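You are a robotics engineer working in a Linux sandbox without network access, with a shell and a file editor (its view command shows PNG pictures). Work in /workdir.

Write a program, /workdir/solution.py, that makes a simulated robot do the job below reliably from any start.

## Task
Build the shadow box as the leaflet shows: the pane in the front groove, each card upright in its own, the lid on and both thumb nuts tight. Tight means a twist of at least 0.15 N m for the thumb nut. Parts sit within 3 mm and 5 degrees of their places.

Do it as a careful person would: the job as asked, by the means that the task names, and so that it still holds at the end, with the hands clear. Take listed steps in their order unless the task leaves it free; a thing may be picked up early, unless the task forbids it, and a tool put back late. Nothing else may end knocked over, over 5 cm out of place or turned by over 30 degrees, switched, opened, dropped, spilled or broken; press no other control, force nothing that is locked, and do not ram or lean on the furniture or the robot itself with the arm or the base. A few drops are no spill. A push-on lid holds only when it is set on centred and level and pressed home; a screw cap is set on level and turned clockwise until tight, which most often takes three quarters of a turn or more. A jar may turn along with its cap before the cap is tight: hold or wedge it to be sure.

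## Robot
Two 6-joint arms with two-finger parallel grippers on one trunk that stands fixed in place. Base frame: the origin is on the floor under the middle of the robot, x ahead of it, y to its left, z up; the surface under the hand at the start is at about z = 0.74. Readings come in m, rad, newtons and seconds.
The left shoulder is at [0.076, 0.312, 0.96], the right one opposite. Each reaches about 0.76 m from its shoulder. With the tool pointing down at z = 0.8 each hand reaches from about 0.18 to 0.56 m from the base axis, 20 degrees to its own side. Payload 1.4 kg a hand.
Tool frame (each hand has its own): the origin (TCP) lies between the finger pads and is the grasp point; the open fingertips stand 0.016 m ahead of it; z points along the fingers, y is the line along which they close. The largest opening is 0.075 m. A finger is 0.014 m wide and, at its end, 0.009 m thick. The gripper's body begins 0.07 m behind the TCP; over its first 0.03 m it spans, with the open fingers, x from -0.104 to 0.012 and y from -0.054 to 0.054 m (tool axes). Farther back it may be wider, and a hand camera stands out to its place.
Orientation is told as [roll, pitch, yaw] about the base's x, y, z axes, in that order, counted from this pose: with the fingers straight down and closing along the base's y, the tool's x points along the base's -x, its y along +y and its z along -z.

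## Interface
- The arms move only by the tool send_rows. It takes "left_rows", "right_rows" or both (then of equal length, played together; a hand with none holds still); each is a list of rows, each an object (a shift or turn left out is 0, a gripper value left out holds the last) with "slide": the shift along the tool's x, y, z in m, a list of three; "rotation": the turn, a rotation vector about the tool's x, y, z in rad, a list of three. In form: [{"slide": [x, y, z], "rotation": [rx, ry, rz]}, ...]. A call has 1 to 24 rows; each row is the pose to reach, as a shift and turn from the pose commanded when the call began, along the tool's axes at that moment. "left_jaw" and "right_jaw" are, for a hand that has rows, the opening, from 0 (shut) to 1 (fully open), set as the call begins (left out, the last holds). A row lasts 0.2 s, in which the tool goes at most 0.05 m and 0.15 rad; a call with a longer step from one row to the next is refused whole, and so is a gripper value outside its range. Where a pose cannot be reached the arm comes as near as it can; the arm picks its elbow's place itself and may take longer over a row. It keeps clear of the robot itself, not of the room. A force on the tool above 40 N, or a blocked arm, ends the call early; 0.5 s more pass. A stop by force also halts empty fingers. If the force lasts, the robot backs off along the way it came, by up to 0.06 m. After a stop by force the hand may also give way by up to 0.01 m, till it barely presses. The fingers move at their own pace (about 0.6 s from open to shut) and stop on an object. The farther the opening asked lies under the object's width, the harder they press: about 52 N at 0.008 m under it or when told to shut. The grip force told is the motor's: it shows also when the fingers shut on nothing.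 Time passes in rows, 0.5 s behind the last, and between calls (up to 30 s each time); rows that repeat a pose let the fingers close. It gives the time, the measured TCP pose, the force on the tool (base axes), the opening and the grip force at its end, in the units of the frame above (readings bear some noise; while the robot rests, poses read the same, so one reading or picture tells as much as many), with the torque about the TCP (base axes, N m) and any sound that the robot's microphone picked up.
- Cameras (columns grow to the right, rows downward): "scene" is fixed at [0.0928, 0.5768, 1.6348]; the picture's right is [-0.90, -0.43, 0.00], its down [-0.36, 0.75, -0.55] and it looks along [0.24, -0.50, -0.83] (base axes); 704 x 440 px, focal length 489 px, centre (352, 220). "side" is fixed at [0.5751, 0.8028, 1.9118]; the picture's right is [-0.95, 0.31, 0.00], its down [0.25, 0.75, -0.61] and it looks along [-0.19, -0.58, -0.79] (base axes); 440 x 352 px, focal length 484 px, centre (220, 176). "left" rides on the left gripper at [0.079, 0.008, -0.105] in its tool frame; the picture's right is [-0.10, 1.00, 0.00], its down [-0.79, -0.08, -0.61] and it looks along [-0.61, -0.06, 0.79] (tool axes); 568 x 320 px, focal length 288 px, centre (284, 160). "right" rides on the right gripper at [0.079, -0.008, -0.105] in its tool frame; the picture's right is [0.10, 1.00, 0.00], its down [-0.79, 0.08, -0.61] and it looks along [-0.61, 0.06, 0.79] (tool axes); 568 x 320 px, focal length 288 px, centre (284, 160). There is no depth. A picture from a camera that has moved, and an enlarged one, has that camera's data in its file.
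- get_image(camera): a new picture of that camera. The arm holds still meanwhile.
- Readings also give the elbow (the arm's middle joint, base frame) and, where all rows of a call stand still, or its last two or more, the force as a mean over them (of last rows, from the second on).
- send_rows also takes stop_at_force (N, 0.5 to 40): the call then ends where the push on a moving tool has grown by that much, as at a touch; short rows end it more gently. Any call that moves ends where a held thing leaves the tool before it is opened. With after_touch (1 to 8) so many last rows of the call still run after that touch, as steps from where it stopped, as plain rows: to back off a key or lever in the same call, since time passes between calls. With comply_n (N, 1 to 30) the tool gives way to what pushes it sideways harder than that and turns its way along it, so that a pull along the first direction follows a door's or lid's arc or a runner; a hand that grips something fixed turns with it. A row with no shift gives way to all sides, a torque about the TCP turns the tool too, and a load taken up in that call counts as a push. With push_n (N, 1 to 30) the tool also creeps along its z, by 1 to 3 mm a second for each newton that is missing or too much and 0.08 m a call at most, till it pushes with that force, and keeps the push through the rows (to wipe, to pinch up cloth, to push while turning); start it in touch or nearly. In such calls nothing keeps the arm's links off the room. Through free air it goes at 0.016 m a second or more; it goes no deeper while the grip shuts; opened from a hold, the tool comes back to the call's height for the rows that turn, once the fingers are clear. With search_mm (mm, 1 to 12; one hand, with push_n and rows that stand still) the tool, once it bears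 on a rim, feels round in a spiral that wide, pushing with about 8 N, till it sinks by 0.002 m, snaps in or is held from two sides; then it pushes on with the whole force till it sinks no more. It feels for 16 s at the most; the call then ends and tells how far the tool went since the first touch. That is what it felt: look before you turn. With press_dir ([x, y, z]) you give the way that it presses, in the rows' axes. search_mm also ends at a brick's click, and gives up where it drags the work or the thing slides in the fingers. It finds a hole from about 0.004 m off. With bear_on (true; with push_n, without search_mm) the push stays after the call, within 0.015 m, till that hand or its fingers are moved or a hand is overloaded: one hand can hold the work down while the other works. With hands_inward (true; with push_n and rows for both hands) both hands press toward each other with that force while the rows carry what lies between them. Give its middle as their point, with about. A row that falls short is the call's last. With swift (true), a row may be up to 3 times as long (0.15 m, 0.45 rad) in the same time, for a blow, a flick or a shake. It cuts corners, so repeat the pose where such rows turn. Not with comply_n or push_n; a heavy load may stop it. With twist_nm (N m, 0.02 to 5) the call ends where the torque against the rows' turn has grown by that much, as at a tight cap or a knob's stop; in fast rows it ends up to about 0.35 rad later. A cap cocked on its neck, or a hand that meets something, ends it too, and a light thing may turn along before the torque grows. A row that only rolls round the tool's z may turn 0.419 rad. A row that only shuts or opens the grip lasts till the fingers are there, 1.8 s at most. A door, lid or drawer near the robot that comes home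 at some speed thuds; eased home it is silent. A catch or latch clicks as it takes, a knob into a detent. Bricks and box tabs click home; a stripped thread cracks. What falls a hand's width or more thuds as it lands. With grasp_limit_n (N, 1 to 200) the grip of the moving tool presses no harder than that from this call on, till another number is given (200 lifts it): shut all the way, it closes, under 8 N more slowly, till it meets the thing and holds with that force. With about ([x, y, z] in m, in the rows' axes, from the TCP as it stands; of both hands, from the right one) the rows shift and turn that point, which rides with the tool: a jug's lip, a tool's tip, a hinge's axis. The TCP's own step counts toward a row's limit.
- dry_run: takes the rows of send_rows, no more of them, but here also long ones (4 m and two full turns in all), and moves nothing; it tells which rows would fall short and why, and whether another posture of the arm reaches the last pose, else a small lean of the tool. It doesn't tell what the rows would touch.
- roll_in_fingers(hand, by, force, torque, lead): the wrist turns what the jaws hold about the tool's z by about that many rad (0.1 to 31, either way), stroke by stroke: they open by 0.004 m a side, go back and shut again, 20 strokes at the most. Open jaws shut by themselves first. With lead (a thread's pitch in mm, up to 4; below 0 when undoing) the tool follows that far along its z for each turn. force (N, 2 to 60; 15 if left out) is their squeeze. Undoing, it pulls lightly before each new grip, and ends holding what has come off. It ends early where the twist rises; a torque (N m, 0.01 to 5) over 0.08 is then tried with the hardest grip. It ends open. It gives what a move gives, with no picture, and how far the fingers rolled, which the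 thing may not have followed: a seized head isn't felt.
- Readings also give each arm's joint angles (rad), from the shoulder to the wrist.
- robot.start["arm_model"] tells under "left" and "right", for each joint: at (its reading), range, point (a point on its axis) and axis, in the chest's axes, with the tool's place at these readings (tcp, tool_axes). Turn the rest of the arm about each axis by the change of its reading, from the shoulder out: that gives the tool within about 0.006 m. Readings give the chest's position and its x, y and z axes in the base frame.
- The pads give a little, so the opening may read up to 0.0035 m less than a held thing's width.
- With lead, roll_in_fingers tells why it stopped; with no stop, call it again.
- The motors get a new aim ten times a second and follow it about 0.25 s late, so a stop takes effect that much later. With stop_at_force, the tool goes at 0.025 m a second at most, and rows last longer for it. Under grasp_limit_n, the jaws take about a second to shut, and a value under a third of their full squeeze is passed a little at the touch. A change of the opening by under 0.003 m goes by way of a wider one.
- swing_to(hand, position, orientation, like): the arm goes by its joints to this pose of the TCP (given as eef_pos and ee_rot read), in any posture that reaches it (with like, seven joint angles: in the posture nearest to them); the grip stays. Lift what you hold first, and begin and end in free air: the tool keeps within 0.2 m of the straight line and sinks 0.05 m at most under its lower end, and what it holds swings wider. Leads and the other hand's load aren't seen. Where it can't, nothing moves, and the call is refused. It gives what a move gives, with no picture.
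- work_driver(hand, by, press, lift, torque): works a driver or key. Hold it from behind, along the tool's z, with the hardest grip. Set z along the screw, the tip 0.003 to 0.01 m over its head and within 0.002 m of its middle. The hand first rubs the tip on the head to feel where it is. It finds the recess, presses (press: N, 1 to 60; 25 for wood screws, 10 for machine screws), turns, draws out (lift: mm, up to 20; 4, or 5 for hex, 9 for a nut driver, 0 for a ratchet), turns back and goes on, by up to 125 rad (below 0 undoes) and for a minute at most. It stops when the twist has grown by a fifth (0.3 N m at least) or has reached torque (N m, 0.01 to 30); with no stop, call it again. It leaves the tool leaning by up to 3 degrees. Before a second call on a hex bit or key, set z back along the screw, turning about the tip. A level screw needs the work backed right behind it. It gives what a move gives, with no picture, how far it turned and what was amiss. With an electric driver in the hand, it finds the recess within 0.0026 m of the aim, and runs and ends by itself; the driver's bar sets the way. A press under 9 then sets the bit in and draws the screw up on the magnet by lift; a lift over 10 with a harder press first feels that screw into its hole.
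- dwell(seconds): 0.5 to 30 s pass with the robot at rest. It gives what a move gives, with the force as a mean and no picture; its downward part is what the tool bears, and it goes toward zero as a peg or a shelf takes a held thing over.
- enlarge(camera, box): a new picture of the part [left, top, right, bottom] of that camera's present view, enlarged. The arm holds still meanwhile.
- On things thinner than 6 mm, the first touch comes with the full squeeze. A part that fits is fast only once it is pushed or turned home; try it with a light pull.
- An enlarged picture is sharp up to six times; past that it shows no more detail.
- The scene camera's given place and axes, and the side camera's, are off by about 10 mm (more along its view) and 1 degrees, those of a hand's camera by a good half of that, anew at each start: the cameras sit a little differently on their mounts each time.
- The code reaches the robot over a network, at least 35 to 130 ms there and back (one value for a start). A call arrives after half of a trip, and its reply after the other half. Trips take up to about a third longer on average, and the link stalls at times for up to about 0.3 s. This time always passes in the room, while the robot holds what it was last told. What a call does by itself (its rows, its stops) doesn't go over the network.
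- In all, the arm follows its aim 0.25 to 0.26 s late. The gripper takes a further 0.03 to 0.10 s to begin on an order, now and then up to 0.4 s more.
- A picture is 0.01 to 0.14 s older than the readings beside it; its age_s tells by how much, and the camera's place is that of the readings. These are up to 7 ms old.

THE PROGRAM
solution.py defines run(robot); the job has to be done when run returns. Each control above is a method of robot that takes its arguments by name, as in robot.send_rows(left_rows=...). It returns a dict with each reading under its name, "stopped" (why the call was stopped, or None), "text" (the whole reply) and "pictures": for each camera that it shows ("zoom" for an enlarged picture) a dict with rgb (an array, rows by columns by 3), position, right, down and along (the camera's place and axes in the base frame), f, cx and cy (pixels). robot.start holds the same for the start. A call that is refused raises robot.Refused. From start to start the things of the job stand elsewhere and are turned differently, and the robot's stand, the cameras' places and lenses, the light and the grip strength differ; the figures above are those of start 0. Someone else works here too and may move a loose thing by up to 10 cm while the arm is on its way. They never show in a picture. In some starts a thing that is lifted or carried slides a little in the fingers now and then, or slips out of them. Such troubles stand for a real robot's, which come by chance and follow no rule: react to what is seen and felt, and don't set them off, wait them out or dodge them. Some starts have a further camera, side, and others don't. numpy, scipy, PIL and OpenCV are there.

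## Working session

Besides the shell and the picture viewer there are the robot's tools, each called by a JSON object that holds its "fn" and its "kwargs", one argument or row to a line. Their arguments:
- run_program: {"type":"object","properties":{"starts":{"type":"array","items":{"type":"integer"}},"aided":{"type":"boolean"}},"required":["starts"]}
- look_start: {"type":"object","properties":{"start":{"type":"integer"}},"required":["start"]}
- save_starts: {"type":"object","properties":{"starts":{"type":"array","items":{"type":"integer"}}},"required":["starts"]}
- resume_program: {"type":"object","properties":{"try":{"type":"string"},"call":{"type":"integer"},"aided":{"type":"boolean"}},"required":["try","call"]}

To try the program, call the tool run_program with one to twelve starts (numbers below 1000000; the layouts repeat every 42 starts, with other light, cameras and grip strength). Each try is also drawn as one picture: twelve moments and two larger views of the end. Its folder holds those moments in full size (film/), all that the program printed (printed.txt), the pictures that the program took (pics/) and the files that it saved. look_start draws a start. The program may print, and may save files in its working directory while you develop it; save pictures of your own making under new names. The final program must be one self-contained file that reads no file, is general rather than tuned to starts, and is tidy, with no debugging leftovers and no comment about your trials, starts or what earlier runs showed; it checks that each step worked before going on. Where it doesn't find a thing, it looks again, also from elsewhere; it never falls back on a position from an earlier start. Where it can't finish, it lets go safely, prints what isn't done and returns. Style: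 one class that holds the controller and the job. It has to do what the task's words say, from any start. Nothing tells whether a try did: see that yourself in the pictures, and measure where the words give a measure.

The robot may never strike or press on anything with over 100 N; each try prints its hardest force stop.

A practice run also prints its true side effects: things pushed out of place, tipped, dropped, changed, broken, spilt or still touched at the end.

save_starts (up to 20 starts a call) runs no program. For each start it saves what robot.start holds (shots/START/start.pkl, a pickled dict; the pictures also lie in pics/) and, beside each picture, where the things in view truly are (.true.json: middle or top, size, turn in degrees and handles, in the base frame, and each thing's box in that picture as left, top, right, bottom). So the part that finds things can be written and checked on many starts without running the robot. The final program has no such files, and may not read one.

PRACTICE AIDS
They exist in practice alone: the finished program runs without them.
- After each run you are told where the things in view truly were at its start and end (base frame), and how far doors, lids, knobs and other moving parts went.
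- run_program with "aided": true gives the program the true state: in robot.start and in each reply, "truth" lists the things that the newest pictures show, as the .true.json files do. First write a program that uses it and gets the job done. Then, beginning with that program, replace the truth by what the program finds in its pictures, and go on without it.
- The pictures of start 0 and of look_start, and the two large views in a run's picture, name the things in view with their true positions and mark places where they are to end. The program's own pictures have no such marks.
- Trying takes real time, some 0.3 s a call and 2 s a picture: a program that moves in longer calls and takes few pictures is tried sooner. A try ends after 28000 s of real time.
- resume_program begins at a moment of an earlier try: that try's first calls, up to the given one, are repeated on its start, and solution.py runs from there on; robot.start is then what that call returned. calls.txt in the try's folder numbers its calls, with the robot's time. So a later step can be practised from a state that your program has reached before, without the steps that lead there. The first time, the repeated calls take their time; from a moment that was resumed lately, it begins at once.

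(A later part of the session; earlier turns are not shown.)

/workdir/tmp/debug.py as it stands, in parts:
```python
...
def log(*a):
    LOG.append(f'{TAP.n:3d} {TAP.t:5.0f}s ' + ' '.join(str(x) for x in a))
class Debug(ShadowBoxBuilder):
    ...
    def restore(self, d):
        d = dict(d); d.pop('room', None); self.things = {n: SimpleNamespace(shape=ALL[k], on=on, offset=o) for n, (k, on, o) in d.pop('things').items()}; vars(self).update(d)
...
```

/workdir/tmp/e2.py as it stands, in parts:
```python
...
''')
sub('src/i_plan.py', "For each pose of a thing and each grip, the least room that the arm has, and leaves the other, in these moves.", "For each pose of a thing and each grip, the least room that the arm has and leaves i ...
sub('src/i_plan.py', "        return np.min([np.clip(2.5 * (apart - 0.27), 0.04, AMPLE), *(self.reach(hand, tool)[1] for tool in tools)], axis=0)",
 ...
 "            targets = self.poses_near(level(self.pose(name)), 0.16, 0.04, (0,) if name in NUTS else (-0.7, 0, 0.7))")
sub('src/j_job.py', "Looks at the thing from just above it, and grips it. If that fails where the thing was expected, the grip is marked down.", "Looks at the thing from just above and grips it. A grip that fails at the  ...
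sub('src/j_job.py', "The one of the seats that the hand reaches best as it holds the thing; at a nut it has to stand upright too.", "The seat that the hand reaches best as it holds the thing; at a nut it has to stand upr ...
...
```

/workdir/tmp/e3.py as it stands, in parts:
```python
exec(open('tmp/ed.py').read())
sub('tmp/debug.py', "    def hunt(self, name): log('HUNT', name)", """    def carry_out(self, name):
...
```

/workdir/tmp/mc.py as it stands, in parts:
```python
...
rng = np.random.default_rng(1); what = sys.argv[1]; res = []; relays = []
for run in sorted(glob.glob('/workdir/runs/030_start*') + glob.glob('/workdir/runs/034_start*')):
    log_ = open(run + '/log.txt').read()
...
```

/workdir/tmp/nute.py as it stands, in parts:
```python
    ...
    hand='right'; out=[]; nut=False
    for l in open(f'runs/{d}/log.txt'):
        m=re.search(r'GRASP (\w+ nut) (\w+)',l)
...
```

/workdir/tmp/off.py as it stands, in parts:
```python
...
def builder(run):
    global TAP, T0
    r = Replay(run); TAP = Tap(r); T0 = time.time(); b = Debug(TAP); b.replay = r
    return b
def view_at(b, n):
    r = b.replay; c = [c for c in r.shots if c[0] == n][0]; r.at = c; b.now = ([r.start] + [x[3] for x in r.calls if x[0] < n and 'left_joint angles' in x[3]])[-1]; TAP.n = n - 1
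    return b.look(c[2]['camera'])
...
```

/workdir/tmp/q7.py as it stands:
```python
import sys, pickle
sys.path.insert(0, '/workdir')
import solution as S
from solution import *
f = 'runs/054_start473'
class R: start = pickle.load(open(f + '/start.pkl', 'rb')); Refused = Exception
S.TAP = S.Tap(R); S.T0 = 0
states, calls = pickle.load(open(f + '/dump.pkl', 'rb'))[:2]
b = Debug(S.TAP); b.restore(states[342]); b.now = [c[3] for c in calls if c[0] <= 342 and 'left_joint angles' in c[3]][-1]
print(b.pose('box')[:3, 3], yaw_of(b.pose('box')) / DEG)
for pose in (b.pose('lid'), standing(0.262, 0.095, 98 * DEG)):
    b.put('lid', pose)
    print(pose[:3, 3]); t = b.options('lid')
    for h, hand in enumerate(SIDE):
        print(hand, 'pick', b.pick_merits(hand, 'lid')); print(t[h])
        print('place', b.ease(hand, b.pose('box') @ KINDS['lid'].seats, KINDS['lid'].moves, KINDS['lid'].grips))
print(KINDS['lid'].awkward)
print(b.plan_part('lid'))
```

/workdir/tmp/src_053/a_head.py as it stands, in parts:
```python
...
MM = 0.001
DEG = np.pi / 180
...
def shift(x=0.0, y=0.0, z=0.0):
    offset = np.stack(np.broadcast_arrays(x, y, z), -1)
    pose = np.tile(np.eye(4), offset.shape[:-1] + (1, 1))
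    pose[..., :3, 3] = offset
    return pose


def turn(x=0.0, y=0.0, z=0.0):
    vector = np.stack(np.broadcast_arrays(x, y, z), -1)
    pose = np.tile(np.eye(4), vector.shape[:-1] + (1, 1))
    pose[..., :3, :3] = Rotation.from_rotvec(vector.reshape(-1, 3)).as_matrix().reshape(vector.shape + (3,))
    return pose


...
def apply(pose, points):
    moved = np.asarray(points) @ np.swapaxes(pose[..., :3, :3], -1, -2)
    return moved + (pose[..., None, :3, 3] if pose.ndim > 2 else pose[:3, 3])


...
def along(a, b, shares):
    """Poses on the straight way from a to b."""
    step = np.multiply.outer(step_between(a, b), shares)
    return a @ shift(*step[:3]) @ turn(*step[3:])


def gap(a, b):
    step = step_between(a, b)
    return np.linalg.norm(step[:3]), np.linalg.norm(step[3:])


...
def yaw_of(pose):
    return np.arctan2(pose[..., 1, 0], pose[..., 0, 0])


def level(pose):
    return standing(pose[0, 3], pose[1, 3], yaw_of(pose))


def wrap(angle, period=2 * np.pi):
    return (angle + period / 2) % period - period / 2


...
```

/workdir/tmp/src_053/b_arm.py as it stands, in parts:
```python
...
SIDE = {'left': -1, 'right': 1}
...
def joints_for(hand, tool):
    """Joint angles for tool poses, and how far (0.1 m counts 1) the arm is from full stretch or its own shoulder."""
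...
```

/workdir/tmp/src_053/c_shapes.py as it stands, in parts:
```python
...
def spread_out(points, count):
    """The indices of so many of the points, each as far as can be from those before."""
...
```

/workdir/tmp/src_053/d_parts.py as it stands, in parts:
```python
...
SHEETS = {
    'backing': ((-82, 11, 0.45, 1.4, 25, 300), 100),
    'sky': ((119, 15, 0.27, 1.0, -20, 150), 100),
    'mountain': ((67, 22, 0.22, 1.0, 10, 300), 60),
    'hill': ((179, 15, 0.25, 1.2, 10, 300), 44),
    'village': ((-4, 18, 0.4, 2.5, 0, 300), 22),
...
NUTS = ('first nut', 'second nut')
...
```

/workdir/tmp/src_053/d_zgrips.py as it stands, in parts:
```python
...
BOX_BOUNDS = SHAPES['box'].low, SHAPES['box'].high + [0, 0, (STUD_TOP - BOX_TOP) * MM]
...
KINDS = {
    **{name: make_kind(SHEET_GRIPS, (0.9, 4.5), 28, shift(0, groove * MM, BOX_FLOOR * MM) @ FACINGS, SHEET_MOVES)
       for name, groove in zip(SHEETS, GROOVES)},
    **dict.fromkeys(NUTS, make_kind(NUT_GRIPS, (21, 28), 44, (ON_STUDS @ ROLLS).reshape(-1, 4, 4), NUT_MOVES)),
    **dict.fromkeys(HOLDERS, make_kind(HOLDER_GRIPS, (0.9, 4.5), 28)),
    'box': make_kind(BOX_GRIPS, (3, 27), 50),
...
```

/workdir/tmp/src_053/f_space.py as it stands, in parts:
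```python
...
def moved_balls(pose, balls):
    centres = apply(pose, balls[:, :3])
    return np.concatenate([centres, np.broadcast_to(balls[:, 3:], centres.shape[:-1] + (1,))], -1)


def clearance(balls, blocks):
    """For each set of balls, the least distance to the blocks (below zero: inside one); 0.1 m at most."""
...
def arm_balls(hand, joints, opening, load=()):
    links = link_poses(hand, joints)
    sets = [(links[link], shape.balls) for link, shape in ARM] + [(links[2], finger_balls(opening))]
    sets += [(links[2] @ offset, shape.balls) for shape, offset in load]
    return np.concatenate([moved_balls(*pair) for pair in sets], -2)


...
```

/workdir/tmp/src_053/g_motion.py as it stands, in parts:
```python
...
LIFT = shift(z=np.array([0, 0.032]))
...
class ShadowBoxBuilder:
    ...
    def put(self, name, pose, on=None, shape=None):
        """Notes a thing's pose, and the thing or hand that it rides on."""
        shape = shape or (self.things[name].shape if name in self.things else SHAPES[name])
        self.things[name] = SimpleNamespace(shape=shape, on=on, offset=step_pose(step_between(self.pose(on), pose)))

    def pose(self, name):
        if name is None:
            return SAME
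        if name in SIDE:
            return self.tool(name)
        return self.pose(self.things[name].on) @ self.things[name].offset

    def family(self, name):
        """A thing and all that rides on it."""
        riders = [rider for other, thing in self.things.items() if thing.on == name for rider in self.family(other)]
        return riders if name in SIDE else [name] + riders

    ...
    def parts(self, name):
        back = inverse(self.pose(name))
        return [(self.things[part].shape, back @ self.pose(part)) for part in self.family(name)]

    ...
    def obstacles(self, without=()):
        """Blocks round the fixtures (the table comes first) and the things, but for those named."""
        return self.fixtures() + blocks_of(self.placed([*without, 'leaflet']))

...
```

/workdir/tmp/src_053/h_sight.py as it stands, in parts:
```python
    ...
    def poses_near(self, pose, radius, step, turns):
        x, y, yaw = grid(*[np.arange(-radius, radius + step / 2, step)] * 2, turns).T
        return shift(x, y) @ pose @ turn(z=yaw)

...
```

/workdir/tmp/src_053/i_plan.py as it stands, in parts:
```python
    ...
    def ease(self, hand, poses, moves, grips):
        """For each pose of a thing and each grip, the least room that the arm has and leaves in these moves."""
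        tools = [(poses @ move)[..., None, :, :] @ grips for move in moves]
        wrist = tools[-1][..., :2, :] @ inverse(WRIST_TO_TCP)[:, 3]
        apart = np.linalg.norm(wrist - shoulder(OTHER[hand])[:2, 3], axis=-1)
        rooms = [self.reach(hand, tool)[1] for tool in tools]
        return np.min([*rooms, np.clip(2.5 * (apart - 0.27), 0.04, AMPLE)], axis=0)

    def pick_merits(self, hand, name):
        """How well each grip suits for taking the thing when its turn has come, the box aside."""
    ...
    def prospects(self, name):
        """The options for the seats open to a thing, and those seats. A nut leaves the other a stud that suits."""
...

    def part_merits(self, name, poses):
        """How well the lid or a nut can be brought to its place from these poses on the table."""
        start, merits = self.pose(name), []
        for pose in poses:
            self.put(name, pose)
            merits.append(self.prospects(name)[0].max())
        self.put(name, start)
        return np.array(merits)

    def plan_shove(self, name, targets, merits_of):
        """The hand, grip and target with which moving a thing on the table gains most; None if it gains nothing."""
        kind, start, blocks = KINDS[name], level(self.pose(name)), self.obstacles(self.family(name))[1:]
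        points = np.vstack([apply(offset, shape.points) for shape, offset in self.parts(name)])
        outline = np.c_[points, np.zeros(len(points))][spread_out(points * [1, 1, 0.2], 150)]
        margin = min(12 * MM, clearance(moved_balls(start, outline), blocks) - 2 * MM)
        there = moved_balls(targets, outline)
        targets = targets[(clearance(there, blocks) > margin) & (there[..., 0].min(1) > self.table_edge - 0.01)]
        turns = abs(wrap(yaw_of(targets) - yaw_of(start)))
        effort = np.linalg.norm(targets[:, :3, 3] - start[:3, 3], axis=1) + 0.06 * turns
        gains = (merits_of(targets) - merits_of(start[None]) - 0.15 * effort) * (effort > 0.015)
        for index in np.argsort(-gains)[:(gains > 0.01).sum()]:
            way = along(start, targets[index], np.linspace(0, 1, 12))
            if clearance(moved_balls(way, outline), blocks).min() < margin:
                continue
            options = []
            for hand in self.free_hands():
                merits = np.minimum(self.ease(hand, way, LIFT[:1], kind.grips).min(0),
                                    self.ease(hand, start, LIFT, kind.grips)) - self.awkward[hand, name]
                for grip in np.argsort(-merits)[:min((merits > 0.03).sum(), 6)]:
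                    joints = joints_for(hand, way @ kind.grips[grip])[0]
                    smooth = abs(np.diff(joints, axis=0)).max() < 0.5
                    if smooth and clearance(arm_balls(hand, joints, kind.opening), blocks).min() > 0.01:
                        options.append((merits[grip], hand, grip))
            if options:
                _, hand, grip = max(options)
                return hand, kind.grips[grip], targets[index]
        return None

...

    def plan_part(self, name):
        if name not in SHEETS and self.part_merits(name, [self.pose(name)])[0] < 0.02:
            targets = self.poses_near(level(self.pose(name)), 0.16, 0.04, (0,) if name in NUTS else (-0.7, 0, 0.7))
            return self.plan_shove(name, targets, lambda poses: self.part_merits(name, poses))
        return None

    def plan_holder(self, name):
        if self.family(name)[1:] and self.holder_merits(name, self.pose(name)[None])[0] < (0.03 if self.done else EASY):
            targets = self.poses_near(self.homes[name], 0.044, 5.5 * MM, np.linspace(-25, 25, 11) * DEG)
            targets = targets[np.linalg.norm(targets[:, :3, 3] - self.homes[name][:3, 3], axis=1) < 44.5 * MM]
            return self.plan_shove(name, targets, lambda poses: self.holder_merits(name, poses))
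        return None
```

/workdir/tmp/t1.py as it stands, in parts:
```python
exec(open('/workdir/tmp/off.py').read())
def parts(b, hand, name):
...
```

```bash
cd /workdir && grep -n "def poses_near" -A12 src/*.py; cat >> tmp/q7.py <<'E'
name = 'lid'
for n in b.things:
    if b.things[n].on is None: print(n, b.pose(n)[:2, 3], round(yaw_of(b.pose(n)) / DEG))
targets = b.poses_near(level(b.pose(name)), 0.16, 0.04, (-0.7, 0, 0.7))
kind, start, blocks = KINDS[name], level(b.pose(name)), b.obstacles(b.family(name))[1:]
points = np.vstack([apply(offset, shape.points) for shape, offset in b.parts(name)])
outline = np.c_[points, np.zeros(len(points))][spread_out(points * [1, 1, 0.2], 150)]
margin = min(12 * MM, clearance(moved_balls(start, outline), blocks) - 2 * MM)
there = moved_balls(targets, outline)
print(len(targets), margin, b.table_edge, (clearance(there, blocks) > margin).sum(), (there[..., 0].min(1) > b.table_edge - 0.01).sum())
targets = targets[(clearance(there, blocks) > margin) & (there[..., 0].min(1) > b.table_edge - 0.01)]
m = b.part_merits(name, targets)
for t, x in zip(targets, m):
    way = along(start, t, np.linspace(0, 1, 12))
    print(t[:2, 3], round(yaw_of(t) / DEG), round(x, 2), round(clearance(moved_balls(way, outline), blocks).min() * 1e3), [np.minimum(b.ease(hand, way, LIFT[:1], kind.grips).min(0), b.ease(hand, start, LIFT, kind.grips)).max().round(2) for hand in SIDE])
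E
python tmp/q7.py | tail -n +22
```

```text
src/h_sight.py:99:    def poses_near(self, pose, radius, step, turns):
src/h_sight.py-100-        x, y, yaw = grid(*[np.arange(-radius, radius + step / 2, step)] * 2, turns).T
src/h_sight.py-101-        return shift(x, y) @ pose @ turn(z=yaw)
src/h_sight.py-102-
src/h_sight.py-103-    # ------------------------------------------------------------ calibration and survey
src/h_sight.py-104-
src/h_sight.py-105-    def calibrate_mount(self, hand, views):
src/h_sight.py-106-        """Finds how the camera sits on the hand from where it shows the open fingers."""
src/h_sight.py-107-        own = [SimpleNamespace(**{**vars(view), 'pose': self.mount[hand], 'blockers': [(ARM[2][1], SAME)]})
src/h_sight.py-108-               for view in views if view.hand == hand]
src/h_sight.py-109-        parts = fingers(own[0].opening)
src/h_sight.py-110-        start = likely_poses(own, parts, shift(*grid(*[np.arange(-15, 16, 2) * MM] * 3).T), 1)[0]
src/h_sight.py-111-        found = fit(own, parts, start, [10 * MM] * 3 + [0.15 * DEG] * 3, (14, 9, 6, 4, 4), SAME)
place [[ 0.25    0.25    0.25   -0.1037 -0.2836 -0.6385 -0.9531 -0.6145 -0.4907 -0.3999 -0.3457 -0.2972]
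 [-0.9531 -0.6145 -0.4907 -0.3999 -0.3457 -0.2972  0.25    0.25    0.25   -0.1037 -0.2836 -0.6385]]
[0.09   0.0459 0.0204 0.0051 0.     0.0073 0.09   0.0459 0.0204 0.0051 0.     0.0073]
None
box [0.4425 0.0129] -90
village holder [0.4732 0.2552] -79
pane holder [ 0.4645 -0.1804] -64
lid [0.262 0.095] 98
first nut [ 0.3164 -0.0656] -2
second nut [ 0.2528 -0.2549] 0
leaflet [ 0.644 -0.005] -93
243 0.012 0.19999999999999996 14 117
[0.262 0.055] 98 0.02 23 [np.float64(0.25), np.float64(0.18)]
[0.262 0.095] 98 -0.2 34 [np.float64(0.25), np.float64(0.18)]
[0.262 0.135] 98 -0.2 34 [np.float64(0.25), np.float64(0.06)]
[0.262 0.175] 98 -0.11 34 [np.float64(0.25), np.float64(0.04)]
[0.262 0.215] 98 -0.13 34 [np.float64(0.25), np.float64(0.04)]
[0.262 0.255] 98 -0.2 34 [np.float64(0.25), np.float64(0.04)]
[0.302 0.055] 98 0.06 17 [np.float64(0.25), np.float64(0.18)]
[0.302 0.095] 58 0.06 12 [np.float64(0.25), np.float64(0.18)]
[0.302 0.095] 98 0.07 17 [np.float64(0.25), np.float64(0.12)]
[0.302 0.135] 98 0.07 17 [np.float64(0.25), np.float64(0.12)]
[0.302 0.175] 98 0.09 17 [np.float64(0.25), np.float64(0.04)]
[0.302 0.175] 138 0.23 4 [np.float64(0.25), np.float64(0.04)]
[0.302 0.215] 98 0.09 27 [np.float64(0.25), np.float64(0.04)]
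[0.302 0.255] 98 0.09 22 [np.float64(0.25), np.float64(0.02)]
```

```bash
cd /workdir && ls runs/054_start473 | grep -v '^f[0-9]' | head; ls runs/054_start473/film | tail -3
```

```text
calls.txt
dump.pkl
film
film.png
log.txt
pics
printed.txt
solution.py
start.pkl
09_439s.png
10_516s.png
11_636s.png
```

```bash
cd /workdir && cat >> tmp/q7.py <<'E'
print('----')
t = targets[8]; way = along(start, t, np.linspace(0, 1, 12))
for hand in SIDE:
    merits = np.minimum(b.ease(hand, way, LIFT[:1], kind.grips).min(0), b.ease(hand, start, LIFT, kind.grips)) - b.awkward[hand, name]
    print(hand, merits)
    for grip in np.argsort(-merits)[:(merits > 0.03).sum()]:
        joints = joints_for(hand, way @ kind.grips[grip])[0]
        balls = arm_balls(hand, joints, kind.opening)
        print(grip, round(merits[grip], 2), abs(np.diff(joints, axis=0)).max().round(2), [(i, round(clearance(balls, [k]).min() * 1e3)) for i, k in enumerate(blocks) if clearance(balls, [k]).min() < 0.012])
E
python tmp/q7.py | sed -n '/----/,$p'
```

```text
----
left [-0.6321 -0.4578 -0.3282 -0.2139 -0.1158 -0.0206  0.16    0.2041  0.2296  0.2449  0.25    0.2427]
10 0.25 0.01 [(0, 3), (4, -23), (9, 2), (13, -10)]
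9 0.24 0.01 [(0, -23), (4, -5), (13, 8)]
11 0.24 0.02 [(4, -42), (6, -1), (8, 7), (9, -17), (13, -18), (14, -5)]
8 0.23 0.01 [(0, -41), (4, 11)]
7 0.2 0.01 [(0, -56)]
6 0.16 0.02 [(0, -67)]
right [-0.5697 -0.4034 -0.2889 -0.1963 -0.1256 -0.0701 -0.05   -0.0059  0.0196  0.0572  0.115   0.0973]
10 0.12 0.02 [(0, 3), (4, -23), (9, 2), (13, -10)]
11 0.1 0.06 [(4, -42), (8, 7), (9, -17), (13, -18), (14, -5)]
9 0.06 0.01 [(0, -23), (4, -5), (13, 8)]
```

```bash
cd /workdir && cat tmp/moved.py; sed -n 1,101p src/h_sight.py
```

```text
import glob, pickle, numpy as np, os
def rect_dist(p, t):
    a = np.radians(t['yaw']); d = np.array(p[:2]) - t['centre'][:2]; l = np.abs([d @ [np.cos(a), np.sin(a)], d @ [-np.sin(a), np.cos(a)]]) - np.array(t['size'][:2]) / 2
    return np.linalg.norm(np.maximum(l, 0))
def outline(t):
    a = np.radians(t['yaw']); R = np.array([[np.cos(a), -np.sin(a)], [np.sin(a), np.cos(a)]]); s = np.array(t['size'][:2]) / 2
    u = np.linspace(-1, 1, 15); pts = np.vstack([np.c_[u, u * 0 + k] for k in (-1, 1)] + [np.c_[u * 0 + k, u] for k in (-1, 1)]) * s
    return pts @ R.T + t['centre'][:2]
n = 0
for f in sorted(glob.glob('runs/0[23][0-9]_start*/dump.pkl')):
    log = open(f.replace('dump.pkl', 'log.txt')).read()
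    if 'grasped False' not in log: continue
    calls = pickle.load(open(f, 'rb'))[1]; lines = log.split('\n'); last = None
    for i, l in enumerate(lines):
        if 'GRASP' in l: last = l
        if 'grasped False' in l:
            a, b = int(last.split()[0]), int(l.split()[0]); key = 'thumb nut' if 'nut' in last else 'frame lid' if 'lid' in last else 'box frame' if 'box' in last else None
            if not key: continue
            before = [t for c in calls if c[0] <= a for t in c[3].get('truth', [])]; after = [t for c in calls if a < c[0] <= b + 3 for t in c[3].get('truth', [])]
            new = [t for t in after if t['name'] == key and t['centre'][2] < 0.82 and not any(u['name'] == key and np.linalg.norm(np.subtract(u['centre'], t['centre'])) < 0.012 for u in before)]
            if not new: print(f[5:-9], key, 'no move'); continue
            t = new[-1]; others = {}
            for u in before + after:
                if u['name'] in ('box frame', 'card holder') and u['name'] != key: others[u['name'], u['centre'][1] > 0 and u['name'] != 'box frame'] = u
            print(f[5:-9], key, t['centre'][:2], t['yaw'], {k[0][:4] + str(int(k[1])): int(1e3 * min(rect_dist(p, u) for p in outline(t))) for k, u in others.items()})

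    # ------------------------------------------------------------ seeing

    def lens(self, hand):
        """The hand's camera in the tool's frame."""
        return make_lens(self.robot.start['pictures'][hand], self.mount[hand])

    def framed(self, hand, tools, marks):
        """For each pose of the open hand, the share of the marks that its camera shows past the fingers."""
        lens, points = self.lens(hand), apply(inverse(tools), marks).reshape(-1, 3)
        shown = in_frame(lens, project(lens, points))
        for shape, pose in [(ARM[2][1], SAME), *fingers(WIDEST)]:
            shown &= ~hidden_by(shape, pose, lens.pose[:3, 3], points)
        return shown.reshape(len(tools), -1).mean(1)

    def look(self, hand, around=None):
        """A view from the hand's camera, enlarged to just show the points, if any are given."""
        lens, scale = self.lens(hand), 1.0
        pose, size = self.tool(hand) @ lens.pose, lens.size
        if around is not None:
            pixels = np.clip(project(lens, apply(inverse(self.tool(hand)), around)), 0, size)
            scale = max(((np.ptp(pixels, axis=0) + 24) / size).max(), 0.2)
        if scale > 0.85:
            reply = self.robot.get_image(camera=hand)
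        else:
            corner = np.clip((pixels.min(0) + pixels.max(0) - size * scale) / 2, 0, size * (1 - scale))
            reply = self.robot.enlarge(camera=hand, box=np.r_[corner, corner + size * scale].tolist())
        view = make_view(*reply['pictures'].values(), pose, self.gains[hand])
        view.hand, view.motors, view.opening = hand, self.joints(hand) - self.offsets[hand], self.opening(hand)
        view.arms = [self.arm(hand)[2]] + self.arm(hand)[-2:] + self.arm(OTHER[hand])
        view.blockers = view.arms
        return view

    def corners(self, *names):
        return np.vstack([apply(self.pose(name), np.vstack(self.things[name].shape.solids)) for name in names])

    def find(self, name, views, guesses, sigma=UPRIGHT, tries=3, parts=None):
        """The best fit of a thing and its riders to the views, begun at the likeliest of the guesses."""
        parts = parts or self.parts(name)
        parts = [part for part in parts if part[0].opaque] or parts
        for view in views:
            view.blockers = view.arms + [(TRUNK, SAME)] + self.placed(self.family(name))
        starts = likely_poses(views, parts, guesses, tries) if len(guesses) > tries and parts[0][0].opaque else guesses
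        if not len(starts):
            return fit([], parts, guesses[0], sigma)
        pixel = np.median([np.linalg.norm(starts[0][:3, 3] - view.pose[:3, 3]) / view.f for view in views])
        first = np.clip((20 if sigma is ANY_WAY else 8) * MM / pixel, 6, 24)
        reaches = (*np.geomspace(first, 4, 3 + (first > 12)).round(), 3, 2)
        return best_of(fit(views, parts, start, sigma, reaches, level(start) if sigma is UPRIGHT else start)
                       for start in starts)

    def viewpoints(self, hand, target, also=(), wanted=0.04):
        """Free and reachable poses from which the hand's camera sees the point just past the fingers."""
        low, high = (0, 12 * DEG, 0.24, -90 * DEG, -22 * DEG), (360 * DEG, 68 * DEG, 0.54, 90 * DEG, 22 * DEG)
        bearing, slant, distance, roll, pan = np.random.default_rng(0).uniform(low, high, (40000, 5)).T
        sight = turn(z=bearing + np.pi / 2) @ turn(x=np.pi - slant)
        cameras = shift(*target) @ sight @ shift(z=-distance) @ turn(z=roll) @ turn(x=-14 * DEG, y=pan)
        tools = cameras @ inverse(self.mount[hand])
        joints, room = self.reach(hand, tools)
        good = np.flatnonzero((room > 0.1) & (tools[:, 2, 2] < -0.4) & (joints[:, 1] > -1.0))
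        free = self.space(hand, WIDEST, also=also)(joints[good])
        good = good[free >= min(wanted, np.sort(free)[-30:].min(initial=wanted).clip(0.02))][:1200]
        odd = (np.square(pan / (22 * DEG)) + 3 * np.maximum(tools[:, 2, 2] + 0.7, 0)
               + np.maximum(abs(joints[:, 0] - 0.3) - 1, 0))
        return SimpleNamespace(tools=tools[good], joints=joints[good], sight=sight[good, :3, 2],
                               distance=distance[good], odd=odd[good])

    def look_from(self, hand, tool, around=None):
        self.travel(hand, tool, None if self.family(hand) else WIDEST)
        self.play(hand, [self.aim[hand]])
        return self.look(hand, around)

    def look_round(self, hand, target, count, farthest=0.46):
        """So many views of a point, from postures of the arm that differ as much as can be."""
        self.park(OTHER[hand])
        options = self.viewpoints(hand, target)
        plain = np.argsort(options.odd + 10 * np.maximum(options.distance - farthest, 0))[:250]
        features = np.c_[options.joints * [1, 1, 1, 1, 1.5, 0.6], options.sight][plain]
        chosen = sorted(plain[spread_out(features, count + 1)[1:]], key=lambda k: options.joints[k, 5])
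        return [self.look_from(hand, options.tools[index]) for index in chosen]

    def look_closely(self, name):
        """A view, if there is one to be had, of the thing's last place by the nearest free hand, past all else."""
        hand = min(self.free_hands(), key=lambda free: gap(self.tool(free), self.pose(name))[0])
        marks = apply(self.pose(name), sparse(self.things[name].shape.points, 12))
        options = self.viewpoints(hand, marks.mean(0))
        seen = in_sight((options.tools @ self.mount[hand])[:, :3, 3], marks, self.obstacles(self.family(name))[1:])
        costs = options.odd + 3 * options.distance + joint_way(options.joints, self.joints(hand)) - 3 * seen
        return [self.look_from(hand, tool) for tool in options.tools[np.argsort(costs)[:1]]]

    def overview(self, hand, place):
        x, y, lean, inward = place
        above = standing(x, -y * SIDE[hand], inward * DEG * SIDE[hand], 1.0)
        return self.look_from(hand, above @ DOWN @ turn(y=lean * DEG))

    def table_poses(self, step=8 * MM, turns=np.arange(0, 360, 10) * DEG):
        return standing(*grid(np.arange(0.14, 0.66, step), np.arange(-0.54, 0.38, step), turns).T)

    def poses_near(self, pose, radius, step, turns):
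        x, y, yaw = grid(*[np.arange(-radius, radius + step / 2, step)] * 2, turns).T
        return shift(x, y) @ pose @ turn(z=yaw)
```

```bash
cd /workdir && sed -n 112,260p src/h_sight.py; grep -n "def nut_shape" -A14 src/d_parts.py; grep -n "SHEET_RESTS" -B3 -A3 src/d_parts.py | head -30
```

```text
        if found.share < 0.3:
            raise Stuck(f'the {hand} camera does not show the fingers')
        self.mount[hand] = inverse(found.pose) @ self.mount[hand]

    def aim_views(self, views):
        """Gives views the camera poses that follow from the calibration."""
        for view in views:
            joints = view.motors + self.offsets[view.hand]
            view.pose = link_poses(view.hand, joints)[2] @ self.mount[view.hand]
            view.arms = view.arms[3:]
            own = arm_parts(view.hand, joints, view.opening)
            view.arms = [own[2]] + own[-2:] + view.arms

    def calibrate_joints(self, views, radius):
        """Finds each joint's offset, and the box, such that all views agree on where the box stands."""
        box, corners = self.pose('box'), grid((-0.089, 0.089), (-0.056, 0.056), (0, BOX_TOP * MM))
        guesses = self.poses_near(box, radius, radius / 8, np.arange(-8, 9, 4) * DEG)
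        fits = [best_of(self.find('box', [view], starts, ANY_WAY, 2) for starts in (guesses, [box])) for view in views]
        seen = [(view, project(view, apply(found.pose, corners))) for view, found in zip(views, fits)
                if found.share > 0.42 and found.count > 60]
        prior = np.r_[np.tile([0.8, 0.6, 0.6, 1.6, 1.5, 2.5], 2) * DEG, np.tile([0.6 * MM] * 3 + [0.25 * DEG] * 3, 2)]

        def unpack(x):
            offsets, mounts = (x[:24] * prior).reshape(2, 2, 6)
            return (dict(zip(SIDE, offsets)), {hand: self.mount[hand] @ step_pose(m) for hand, m in zip(SIDE, mounts)},
                    box @ standing(x[24] * MM, x[25] * MM, x[26] * DEG, 0))

        def misses(x):
            offsets, mounts, pose = unpack(x)
            errors = []
            for view, pixels in seen:
                camera = link_poses(view.hand, view.motors + offsets[view.hand])[2] @ mounts[view.hand]
                errors.append(project(SimpleNamespace(pose=camera, f=view.f, centre=view.centre),
                                      apply(pose, corners)) - pixels)
            return np.reshape(errors, (-1, 16))

        x, weights = np.zeros(27), np.ones(len(seen))
        for scale in (8, 4, 2, 1.5):
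            x = least_squares(lambda y: np.r_[(misses(y) * weights[:, None]).ravel(), y[:24], y[24:] / 50], x).x
            errors = np.sqrt(np.mean(misses(x) ** 2, axis=1))
            weights = 1 / (1 + (errors / scale) ** 2)
        self.offsets, self.mount, box = unpack(x)
        self.put('box', box)
        self.aim_views(views)
        return [view for (view, _), error in zip(seen, errors) if error < 2]

    def find_box(self, views):
        """A first idea of where the box stands, before the arms are calibrated."""
        parts = [(SHAPES['box'], SAME), (SHAPES['studs'], SAME)]
        best = (0, None)
        for guess in likely_poses(views, parts[:1], self.table_poses(12 * MM, np.arange(0, 360, 15) * DEG), 6):
            near = self.poses_near(guess, 0.04, 8 * MM, np.arange(-10, 11, 5) * DEG)
            fits = [self.find('box', [view], near, ANY_WAY, 1, parts) for view in views]
            found = max(fits, key=lambda f: f.count * f.share ** 2)
            if found.share > 0.45:
                best = max(best, (sum(f.count * f.share ** 2 for f in fits), found.pose), key=lambda pair: pair[0])
        if best[1] is not None:
            self.put('box', level(best[1]))
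            self.put('studs', self.pose('box'), 'box')

    def calibrate(self):
        """Looks at the box from many postures of each arm. Gives the views."""
        views = [self.overview(hand, OVERVIEWS[0]) for hand in SIDE]
        for place in OVERVIEWS[1:]:
            views += [self.overview(hand, place) for hand in SIDE]
            for hand in SIDE:
                self.calibrate_mount(hand, views)
            self.aim_views(views)
            self.find_box(views)
            if 'box' in self.things:
                break
        else:
            raise Stuck('the box was not found')
        for _ in range(3):
            for hand in SIDE:
                views += self.look_round(hand, apply(self.pose('box'), [0, 0, 0.07]), 5)
            self.calibrate_joints(views, 0.048)
            either_way = [self.find('box', views, [pose], BETWEEN_HANDS) for pose in self.pose('box') @ FACINGS]
            self.put('box', level(best_of(either_way).pose))
            agreeing = [view.hand for view in self.calibrate_joints(views, 0.008)]
            if min(agreeing.count(hand) for hand in SIDE) >= 4:
                return views
        raise Stuck('the arms could not be calibrated on the box')

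    def mat_edge(self, views, strips):
        """The index of the last of these rows of points that lies on the mat."""
        mat, seen = np.zeros(len(strips)), np.full(len(strips), 3.0)
        for view in views:
            pixels = project(view, strips)
            sight = in_frame(view, pixels) * (1 - sample(covered(view, view.arms + self.placed()), pixels))
            mat += (likeness(MAT, sample(view.image, pixels)) * sight).sum(1)
            seen += sight.sum(1)
        return np.argmax(np.cumsum(mat / seen - 0.25))

    def find_room(self, views):
        """Finds the table's near edge, the wall beyond the mat's right edge, and the leaflet."""
        xs, ys = np.arange(0.28, 0.05, -0.01), np.arange(-0.38, -0.8, -0.01)
        across = grid(xs, np.arange(-0.35, 0.25, 0.02), (TABLE,)).reshape(len(xs), -1, 3)
        lengthwise = grid(np.arange(0.25, 0.56, 0.02), ys, (TABLE,)).reshape(-1, len(ys), 3).swapaxes(0, 1)
        self.table_edge = xs[self.mat_edge(views, across)]
        self.unseen = [slab((-1, 2), (-2, min(ys[self.mat_edge(views, lengthwise)] - 0.01, -0.435)), (0, 2))]
        guesses = grid(np.arange(0.54, 0.8, 0.008), np.arange(-0.35, 0.3, 0.015), np.arange(-105, -74, 3) * DEG)
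        for view in views:
            view.blockers = view.arms + self.placed()
        leaflet = likely_poses(views, [(SHAPES['leaflet'], SAME)], standing(*guesses.T), 1)
        if leaflet:
            self.put('leaflet', leaflet[0])
        else:
            self.unseen.append(slab((0.68, 2), (-2, 2), (0, 1.03)))

    def seek(self, name, views):
        """Seeks a thing on the table, clear of the others: round its last place if it had one, else everywhere."""
        step, new = (4 if name in NUTS else 8) * MM, name not in self.things
        if new:
            shape, sheets = SHAPES[name.split()[-1]], HOLDERS.get(name, ())
            parts = [(shape, SAME)] + [(SHAPES[sheet], slot) for sheet, slot in zip(sheets, IN_SLOTS)]
            guesses = self.table_poses(step, np.arange(0, TURNS.get(name, 360), 9) * DEG)
        else:
            parts, turns = self.parts(name), np.arange(-63, 64, 9) * (name not in NUTS)
            guesses = self.poses_near(level(self.pose(name)), 0.136, step, np.unique(turns) * DEG)
        taken, middle = blocks_of(self.placed(self.family(name))), np.array([[0, 0, 0.003, 0.013]])
        found = self.find(name, views, guesses[clearance(moved_balls(guesses, middle), taken) > 0], parts=parts)
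        alone = best_of(self.find(name, [view], [found.pose], BETWEEN_HANDS, parts=parts) for view in views)
        if not trusted(alone) or colour_score(views, parts, found.pose[None])[0] < 0.2:
            return False
        if new or gap(found.pose, self.pose(name))[0] > 0.025:
            self.homes[name] = level(found.pose)
        self.put(name, found.pose, shape=parts[0][0])
        for sheet, slot in zip(HOLDERS.get(name, ()) * new, IN_SLOTS):
            self.put(sheet, found.pose @ slot, name)
        return True

    def refind(self, name, views):
        """The best fit of a thing that stands on the table, near where it is thought to be."""
        found = self.find(name, views, [self.pose(name)])
        if found.share < 0.45:
            near = self.poses_near(self.pose(name), 40 * MM, 4 * MM, np.arange(-9, 10, 3) * DEG * (name not in NUTS))
            return clearly_better(found, self.find(name, views, near, tries=2))
        return found

    def locate(self, name, views):
        """Corrects the pose of a thing that stands on the table. False if the views do not show it."""
        found = self.refind(name, views)
        if trusted(found):
            self.put(name, found.pose)
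        return trusted(found) or self.seek(name, views)

    def hunt(self, name):
        """Looks for a thing that is not seen at its place: closely, then from one overview after another."""
66:def nut_shape():
67-    solids = [np.vstack([ring(12.7, 5), ring(12.7, NUT_HIGH)]), np.vstack([ring(8, 0, sides=12), ring(8, 5, sides=12)])]
68-    return make_shape(solids, BRASS, hole_rim(0, NUT_HIGH, 3.2), ring(26, 7, sides=40), spacing=2.0)
69-
70-
71-def sheet_shape(colour, foot):
72-    thick = (-1.5, 1.5)
73-    if foot == SHEET_HIGH:
74-        return make_shape([block((-70, 70), thick, (0, SHEET_HIGH))], colour, spacing=3.0)
75-    bars = mirrored([block((60, 70), thick, (0, SHEET_HIGH))])
76-    return make_shape(bars + [block((-60, 60), thick, z) for z in ((0, foot), (90, SHEET_HIGH))], colour, spacing=3.0)
77-
78-
79-def leaflet_shape():
80-    """The foot of the leaflet, which stands out against the mat."""
26-GROOVES = 42.0 - 12.0 * np.arange(8)
27-SLOTS = np.array([-72.0, -24.0, 24.0, 72.0])
28-IN_SLOTS = shift(0, SLOTS * MM, HOLDER_BASE * MM)
29:SHEET_RESTS = shift(z=np.array([0, 21, 21]) * MM) @ turn(x=np.array([0, 32, -32]) * DEG)
30-HOLDERS = {'village holder': ('village', 'snow', 'mountain', 'backing'), 'pane holder': ('pane', 'fir', 'hill', 'sky')}
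31-NUTS = ('first nut', 'second nut')
32-STEPS = (*SHEETS, 'lid', *NUTS)
```

```bash
cd /workdir && cat > tmp/q8.py <<'E'
"""random moves of the lid / nuts: how often is there no way to bring the part to its place"""
import sys, glob, re
exec(open('/workdir/tmp/off.py').read())
name, part, N = sys.argv[1], int(sys.argv[2]), int(sys.argv[3])
rng = np.random.default_rng(part); res = []
runs = sorted(glob.glob('/workdir/runs/054_start*') + glob.glob('/workdir/runs/030_start*'))[part::2]
for run in runs:
    m = re.search(r'^\s*(\d+) +\d+s ==  before ' + name, open(run + '/log.txt').read(), re.M)
    if not m: continue
    b = builder(run); n = int(m.group(1)); st = b.replay.states[n]
    try:
        aw = b.awkward; b.restore(st); b.awkward = aw
    except Exception as e: print(run, e); continue
    b.now = [c[3] for c in b.replay.calls if c[0] <= n and 'left_joint angles' in c[3]][-1]
    home = level(b.pose(name)); blocks = b.obstacles(b.family(name))[1:]
    pts = b.things[name].shape.points; outline = np.c_[pts, np.zeros(len(pts))][spread_out(pts * [1, 1, .2], 150)]
    k = tries = 0
    while k < N and tries < 300:
        tries += 1
        a, r = rng.uniform(0, 6.283), rng.uniform(0.03, 0.1)
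        pose = shift(r * np.cos(a), r * np.sin(a)) @ home @ turn(z=rng.uniform(-.15, .15))
        there = moved_balls(pose, outline)
        if clearance(there, blocks) < 0.012 or there[..., 0].min() < b.table_edge - 0.01: continue
        k += 1; b.put(name, pose); m0 = b.prospects(name)[0].max(); t = time.time(); steps = 0
        for _ in range(3):
            plan = b.plan_part(name)
            if not plan: break
            b.put(name, plan[2]); steps += 1
        m1 = b.prospects(name)[0].max(); res.append((m0, m1, steps, time.time() - t))
        if m1 < 0.0: print(run[-12:], pose[:2, 3].round(3), round(yaw_of(pose) / DEG), 'box', b.pose('box')[:2, 3].round(3), f'{m0:.2f} -> {m1:.2f}', steps, flush=True)
res = np.array(res); print(name, len(res), 'before <.02/<0/<-.05', [(res[:, 0] < x).sum() for x in (.02, 0, -.05)], 'after', [(res[:, 1] < x).sum() for x in (.02, 0, -.05)], 'steps', res[:, 2].sum(), 'max time', res[:, 3].max().round(1))
E
export OMP_NUM_THREADS=1; (timeout 250 python tmp/q8.py lid 0 15 > tmp/q8a.txt 2>&1 &  timeout 250 python tmp/q8.py lid 1 15 > tmp/q8b.txt 2>&1; wait); cat tmp/q8a.txt tmp/q8b.txt
```

```text
/030_start22 [0.259 0.031] 75 box [ 0.362 -0.107] -0.01 -> -0.01 0
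054_start470 [0.263 0.006] 91 box [ 0.408 -0.128] -0.18 -> -0.18 0
lid 180 before <.02/<0/<-.05 [np.int64(10), np.int64(8), np.int64(5)] after [np.int64(3), np.int64(2), np.int64(1)] steps 7.0 max time 1.8
054_start473 [0.264 0.127] 92 box [0.442 0.013] -0.11 -> -0.11 0
054_start473 [0.277 0.112] 97 box [0.442 0.013] -0.11 -> -0.11 0
054_start473 [0.28  0.074] 94 box [0.442 0.013] -0.11 -> -0.11 0
054_start473 [0.275 0.119] 106 box [0.442 0.013] -0.11 -> -0.11 0
lid 150 before <.02/<0/<-.05 [np.int64(7), np.int64(6), np.int64(6)] after [np.int64(4), np.int64(4), np.int64(4)] steps 3.0 max time 1.7
```

```bash
cd /workdir && grep -E "SHOVE (lid|first|second)" runs/0[3-5]*_start*/log.txt | cut -c1-150; ls -d runs/0[3-5]*_start* | wc -l; export OMP_NUM_THREADS=1; (timeout 200 python tmp/q8.py 'first nut' 0 8 > tmp/q8a.txt 2>&1 &  timeout 200 python tmp/q8.py 'second nut' 1 8 > tmp/q8b.txt 2>&1; wait); cat tmp/q8a.txt tmp/q8b.txt
```

```text
runs/038_start258/log.txt:311   526s SHOVE lid [39.9 2.6 0.0][0.0 0.0 0.0]
runs/038_start258/log.txt:524   928s SHOVE second nut [-0.3 -40.0 0.0][0.0 0.0 0.0]
runs/038_start266/log.txt:311   504s SHOVE lid [77.6 -44.4 0.0][0.0 0.0 -40.1]
runs/038_start269/log.txt:296   498s SHOVE lid [-17.0 -36.2 0.0][0.0 0.0 40.1]
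runs/038_start64/log.txt:304   498s SHOVE lid [39.3 7.5 0.0][0.0 0.0 0.0]
113
/030_start26 [ 0.333 -0.068] 7 box [ 0.417 -0.053] -0.16 -> -0.16 0
/030_start26 [ 0.327 -0.091] -5 box [ 0.417 -0.053] -0.12 -> -0.12 0
/030_start28 [ 0.423 -0.117] -3 box [0.449 0.003] -0.19 -> -0.19 0
/030_start28 [ 0.397 -0.152] 7 box [0.449 0.003] -0.07 -> -0.07 0
054_start463 [ 0.189 -0.118] -7 box [ 0.303 -0.014] -0.54 -> -0.54 0
first nut 96 before <.02/<0/<-.05 [np.int64(8), np.int64(6), np.int64(6)] after [np.int64(7), np.int64(5), np.int64(5)] steps 1.0 max time 5.8
/030_start21 [ 0.302 -0.128] 1 box [ 0.407 -0.082] -0.13 -> -0.13 0
/030_start21 [ 0.208 -0.08 ] 8 box [ 0.407 -0.082] -0.13 -> -0.13 0
/030_start27 [ 0.302 -0.48 ] -5 box [ 0.365 -0.12 ] -0.02 -> -0.02 0
/030_start27 [ 0.335 -0.32 ] 4 box [ 0.365 -0.12 ] -0.01 -> -0.01 0
054_start468 [ 0.305 -0.124] -5 box [ 0.375 -0.052] -0.15 -> -0.15 0
054_start476 [ 0.198 -0.29 ] -7 box [ 0.37  -0.061] -0.05 -> -0.05 0
second nut 72 before <.02/<0/<-.05 [np.int64(6), np.int64(6), np.int64(3)] after [np.int64(6), np.int64(6), np.int64(3)] steps 0.0 max time 2.4
```

```bash
cd /workdir && grep -n -E "SLIPPED|HUNT|SEEK|GRASP|grasped|TIGHTEN|EXC|Stuck|Slipped" runs/054_start479/log.txt | tail -n 22 | cut -c1-200; grep -E "regrip|roll " runs/054_start479/log.txt | tail -n 36 | cut -c1-190
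```

```text
562:414   730s   grasped True w 24.2
659:522  1010s   TIGHTEN True [1.7 -0.6 0.4][0.5 0.8 9.9] true [-0.4 0.4 0.0] yaw -52.0 tilt 0 box [0.331, -0.084] -31.0
668:528  1020s GRASP second nut right [1 -2 19] tilt 10
673:533  1031s   grasped True w 24.2
675:534  1033s SLIPPED ['second nut']
679:537  1036s HUNT second nut
683:540  1039s   SEEK second nut True
685:540  1039s GRASP second nut right [-0 -0 20] tilt -0
691:545  1049s   grasped True w 24.3
1248:988  1658s HUNT second nut
1252:991  1665s   SEEK second nut False
1259:997  1670s   SEEK second nut False
1268:1003  1676s   SEEK second nut False
1279:1009  1684s   SEEK second nut False
1292:1015  1696s   SEEK second nut False
1307:1021  1706s   SEEK second nut False
1308:1021  1706s EXC Traceback (most recent call last):
1318:    raise Slipped(hand, name)
1319:<run_path>.Slipped: the second nut slipped out of the right hand
1334:    def hunt(self, name): log('HUNT', name); super().hunt(name)
1337:    raise Stuck(f'the {name} was not found again')
1338:<run_path>.Stuck: the second nut was not found again
865  1412s   regrip [0.1 0.4 0.2][-0.1 -0.0 0.0] w 22.8 true [-0.5 0.0 0.0] yaw -22.0 tilt 180 box [0.331, -0.084] -31.0
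866  1416s   roll 2.49 False w 22.8 F [1.2 1.4 1.1] T [0.01 0.00 -0.02]
874  1428s   regrip [0.5 -0.1 -0.4][0.2 -0.1 -0.1] w 22.9 true [0.4 -0.5 0.0] yaw -129.0 tilt 180 box [0.331, -0.084] -31.0
875  1433s   roll 2.49 False w 22.9 F [2.3 2.1 -0.6] T [0.00 0.03 0.04]
881  1443s   regrip [-0.4 0.2 0.4][-0.2 -0.1 0.1] w 23.0 true [0.0 0.9 0.0] yaw 70.0 tilt 180 box [0.331, -0.084] -31.0
882  1448s   roll 2.49 False w 23.0 F [1.9 1.5 -0.8] T [0.06 0.00 0.05]
886  1456s   regrip [-0.2 -0.2 0.1][-0.1 0.1 0.2] w 22.7 true [0.0 0.9 0.0] yaw -64.0 tilt 180 box [0.331, -0.084] -31.0
887  1461s   roll 2.49 False w 22.7 F [1.8 2.0 0.1] T [0.04 0.01 0.05]
899  1477s   regrip [-0.8 0.5 -0.8][0.4 -0.3 -0.4] w 23.0 true [0.0 0.9 0.0] yaw 166.0 tilt 180 box [0.331, -0.084] -31.0
900  1482s   roll 2.50 False w 23.0 F [0.1 -0.5 0.5] T [0.05 0.01 0.03]
905  1490s   regrip [0.4 0.5 0.6][0.1 0.2 0.1] w 22.8 true [-0.5 0.0 0.0] yaw 27.0 tilt 180 box [0.331, -0.083] -31.0
906  1495s   roll 2.49 False w 22.8 F [1.6 1.5 -0.8] T [-0.02 -0.02 0.06]
910  1503s   regrip [0.5 0.1 -0.4][0.2 -0.2 0.6] w 22.8 true [-1.0 -0.8 0.0] yaw -107.0 tilt 180 box [0.331, -0.083] -31.0
911  1507s   roll 2.48 False w 22.8 F [1.6 2.2 -0.5] T [-0.03 0.05 0.05]
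915  1516s   regrip [1.8 0.3 -0.4][-0.2 0.3 0.1] w 22.7 true [-0.5 0.1 0.0] yaw 119.0 tilt 180 box [0.331, -0.083] -31.0
916  1520s   roll 2.49 False w 22.7 F [0.8 1.5 -0.3] T [0.02 0.00 0.00]
920  1528s   regrip [0.5 -0.1 0.7][0.0 -0.1 0.6] w 23.0 true [-1.0 -0.8 0.0] yaw -16.0 tilt 180 box [0.331, -0.083] -31.0
921  1533s   roll 2.48 False w 23.0 F [0.6 1.7 -0.1] T [0.01 -0.01 0.02]
925  1541s   regrip [1.0 0.3 -0.3][-0.2 0.4 0.2] w 22.6 true [-1.0 -0.8 0.0] yaw -151.0 tilt 180 box [0.331, -0.083] -31.0
926  1545s   roll 2.49 False w 22.6 F [1.6 3.2 -0.7] T [-0.01 0.02 0.02]
930  1553s   regrip [0.4 0.3 -0.2][0.2 0.2 0.3] w 22.8 true [-0.2 -1.3 0.0] yaw 75.0 tilt 180 box [0.331, -0.083] -31.0
931  1558s   roll 2.49 False w 22.8 F [0.8 0.7 0.4] T [0.04 -0.01 0.03]
935  1566s   regrip [1.6 0.2 0.6][-0.2 0.3 0.4] w 23.0 true [-0.2 -1.3 0.0] yaw -60.0 tilt 180 box [0.331, -0.083] -31.0
936  1571s   roll 2.49 False w 23.0 F [2.1 2.8 -0.1] T [0.04 -0.02 0.00]
948  1587s   regrip [0.1 -0.1 0.2][0.1 -0.0 -0.0] w 22.8 true [0.4 -0.5 0.0] yaw 168.0 tilt 180 box [0.331, -0.083] -31.0
949  1591s   roll 2.49 False w 22.8 F [2.0 1.9 0.3] T [0.01 -0.03 0.02]
954  1600s   regrip [1.0 0.2 1.8][-0.1 0.2 0.2] w 23.0 true [-0.5 0.1 0.0] yaw 28.0 tilt 180 box [0.331, -0.083] -31.0
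955  1605s   roll 2.49 False w 23.0 F [1.9 1.2 -0.3] T [0.00 0.02 0.00]
967  1621s   regrip [-0.5 0.4 1.3][0.0 0.1 -0.3] w 22.8 true [0.4 -0.5 0.0] yaw -96.0 tilt 180 box [0.331, -0.083] -31.0
968  1626s   roll 2.50 False w 22.8 F [-2.3 0.3 -0.5] T [0.03 0.01 -0.01]
973  1634s   regrip [1.4 0.0 0.7][-0.1 0.1 0.1] w 22.8 true [0.4 -0.5 0.0] yaw 118.0 tilt 180 box [0.331, -0.083] -31.0
974  1639s   roll 2.49 False w 22.8 F [1.5 0.8 0.0] T [-0.02 0.02 0.00]
    self.regrip(hand, name, seat, half)
  File "solution.py", line 1978, in regrip
    super().regrip(hand, name, seat, angle); log('  regrip', fstep(self.round_stud(seat, angle), self.tool(hand)), f'w {self.opening(hand) * 1e3:.1f}', self.truth_in_box(name, seat)); self.s
  File "solution.py", line 1762, in regrip
```

```bash
cd /workdir && cp -r src tmp/src_054 && cat > tmp/e9.py <<'E'
exec(open('tmp/ed.py').read())
P, J = 'src/i_plan.py', 'src/j_job.py'
s = open(P).read()
a, b = s.index('    def part_merits('), s.index('    def plan_shove(')
s = s[:a] + '''    def handling(self, name):
        """For each hand and grip: how well the lid or a nut can be taken, or laid down, where it is."""
        kind, box = KINDS[name], [(self.pose('box'), *BOX_BOUNDS)]
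        balls = {hand: arm_balls(hand, joints_for(hand, self.pose(name) @ kind.grips)[0], kind.opening) for hand in SIDE}
        return np.array([np.minimum(self.pick_merits(hand, name), 20 * clearance(balls[hand], box) + 0.05)
                         - self.awkward[hand, name] for hand in SIDE])

    def free_places(self, name, poses):
        """For each of these poses of a thing: whether it is clear of the others there, and whether on the table."""
        points = np.vstack([apply(offset, shape.points) for shape, offset in self.parts(name)])
        outline = np.c_[points, np.zeros(len(points))][spread_out(points * [1, 1, 0.2], 150)]
        blocks, there = self.obstacles(self.family(name))[1:], moved_balls(poses, outline)
        margin = min(12 * MM, clearance(moved_balls(level(self.pose(name)), outline), blocks) - 2 * MM)
        return np.array([clearance(there, blocks) > margin, there[..., 0].min(1) > self.table_edge - 0.01])

''' + s[b:]
a, b = s.index("        points = np.vstack([apply(offset, shape.points) for shape, offset in self.parts(name)])", s.index('    def plan_shove(')), s.index('        turns = abs(wrap(')
s = s[:a] + '        targets = targets[self.free_places(name, targets).all(0)]\n' + s[b:]
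s = s.replace("if clearance(moved_balls(way, outline), blocks).min() < margin:", "if not self.free_places(name, way)[0].all():")
a, b = s.index('    def plan_part('), s.index('    def plan_holder(')
s = s[:a] + '''    def plan_part(self, name):
        """The hand, grip and place for laying down the lid or a nut anew, if no grip suits it both here and there."""
        start, merit = self.pose(name), self.prospects(name)[0].max()
        if name in SHEETS or merit > 0.02:
            return None
        turns = (0,) if name in NUTS else np.arange(-2, 3) * 30 * DEG
        targets, taking, plan = self.poses_near(level(start), 0.16, 0.04, turns), self.handling(name), None
        for target in targets[self.free_places(name, targets).all(0)]:
            self.put(name, target)
            both, effort = np.minimum(taking, self.handling(name)), np.dot(gap(start, target), (0.15, 0.01)) + 0.01
            score = min(both.max(), self.prospects(name)[0].max()) - effort if both.max() - effort > merit else merit
            if score > merit:
                hand, grip = np.unravel_index(both.argmax(), both.shape)
                merit, plan = score, (list(SIDE)[hand], KINDS[name].grips[grip], target)
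        self.put(name, start)
        return plan

''' + s[b:]
open(P, 'w').write(s)
E
python tmp/e9.py && export OMP_NUM_THREADS=1; (timeout 250 python tmp/q8.py lid 0 15 > tmp/q8a.txt 2>&1 &  timeout 250 python tmp/q8.py lid 1 15 > tmp/q8b.txt 2>&1; wait); cat tmp/q8a.txt tmp/q8b.txt; grep -n "def gap" -A6 src/a_head.py; grep -n "def spread_out" -A10 src/*.py
```

```text
/030_start22 [0.259 0.031] 75 box [ 0.362 -0.107] -0.01 -> -0.01 0
lid 180 before <.02/<0/<-.05 [np.int64(10), np.int64(8), np.int64(5)] after [np.int64(1), np.int64(1), np.int64(0)] steps 9.0 max time 5.7
lid 150 before <.02/<0/<-.05 [np.int64(7), np.int64(6), np.int64(6)] after [np.int64(0), np.int64(0), np.int64(0)] steps 7.0 max time 4.2
66:def gap(a, b):
67-    step = step_between(a, b)
68-    return np.linalg.norm(step[:3]), np.linalg.norm(step[3:])
69-
70-
71-def close(a, b):
72-    distance, angle = gap(a, b)
src/c_shapes.py:33:def spread_out(points, count):
src/c_shapes.py-34-    """The indices of so many of the points, each as far as can be from those before."""
src/c_shapes.py-35-    chosen, distance = [0], np.full(len(points), np.inf)
src/c_shapes.py-36-    while len(chosen) < min(count, len(points)):
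src/c_shapes.py-37-        distance = np.minimum(distance, np.linalg.norm(points - points[chosen[-1]], axis=1))
src/c_shapes.py-38-        chosen.append(distance.argmax())
src/c_shapes.py-39-    return chosen
src/c_shapes.py-40-
src/c_shapes.py-41-
src/c_shapes.py-42-def sparse(points, count):
src/c_shapes.py-43-    return points[spread_out(points, count)]
```

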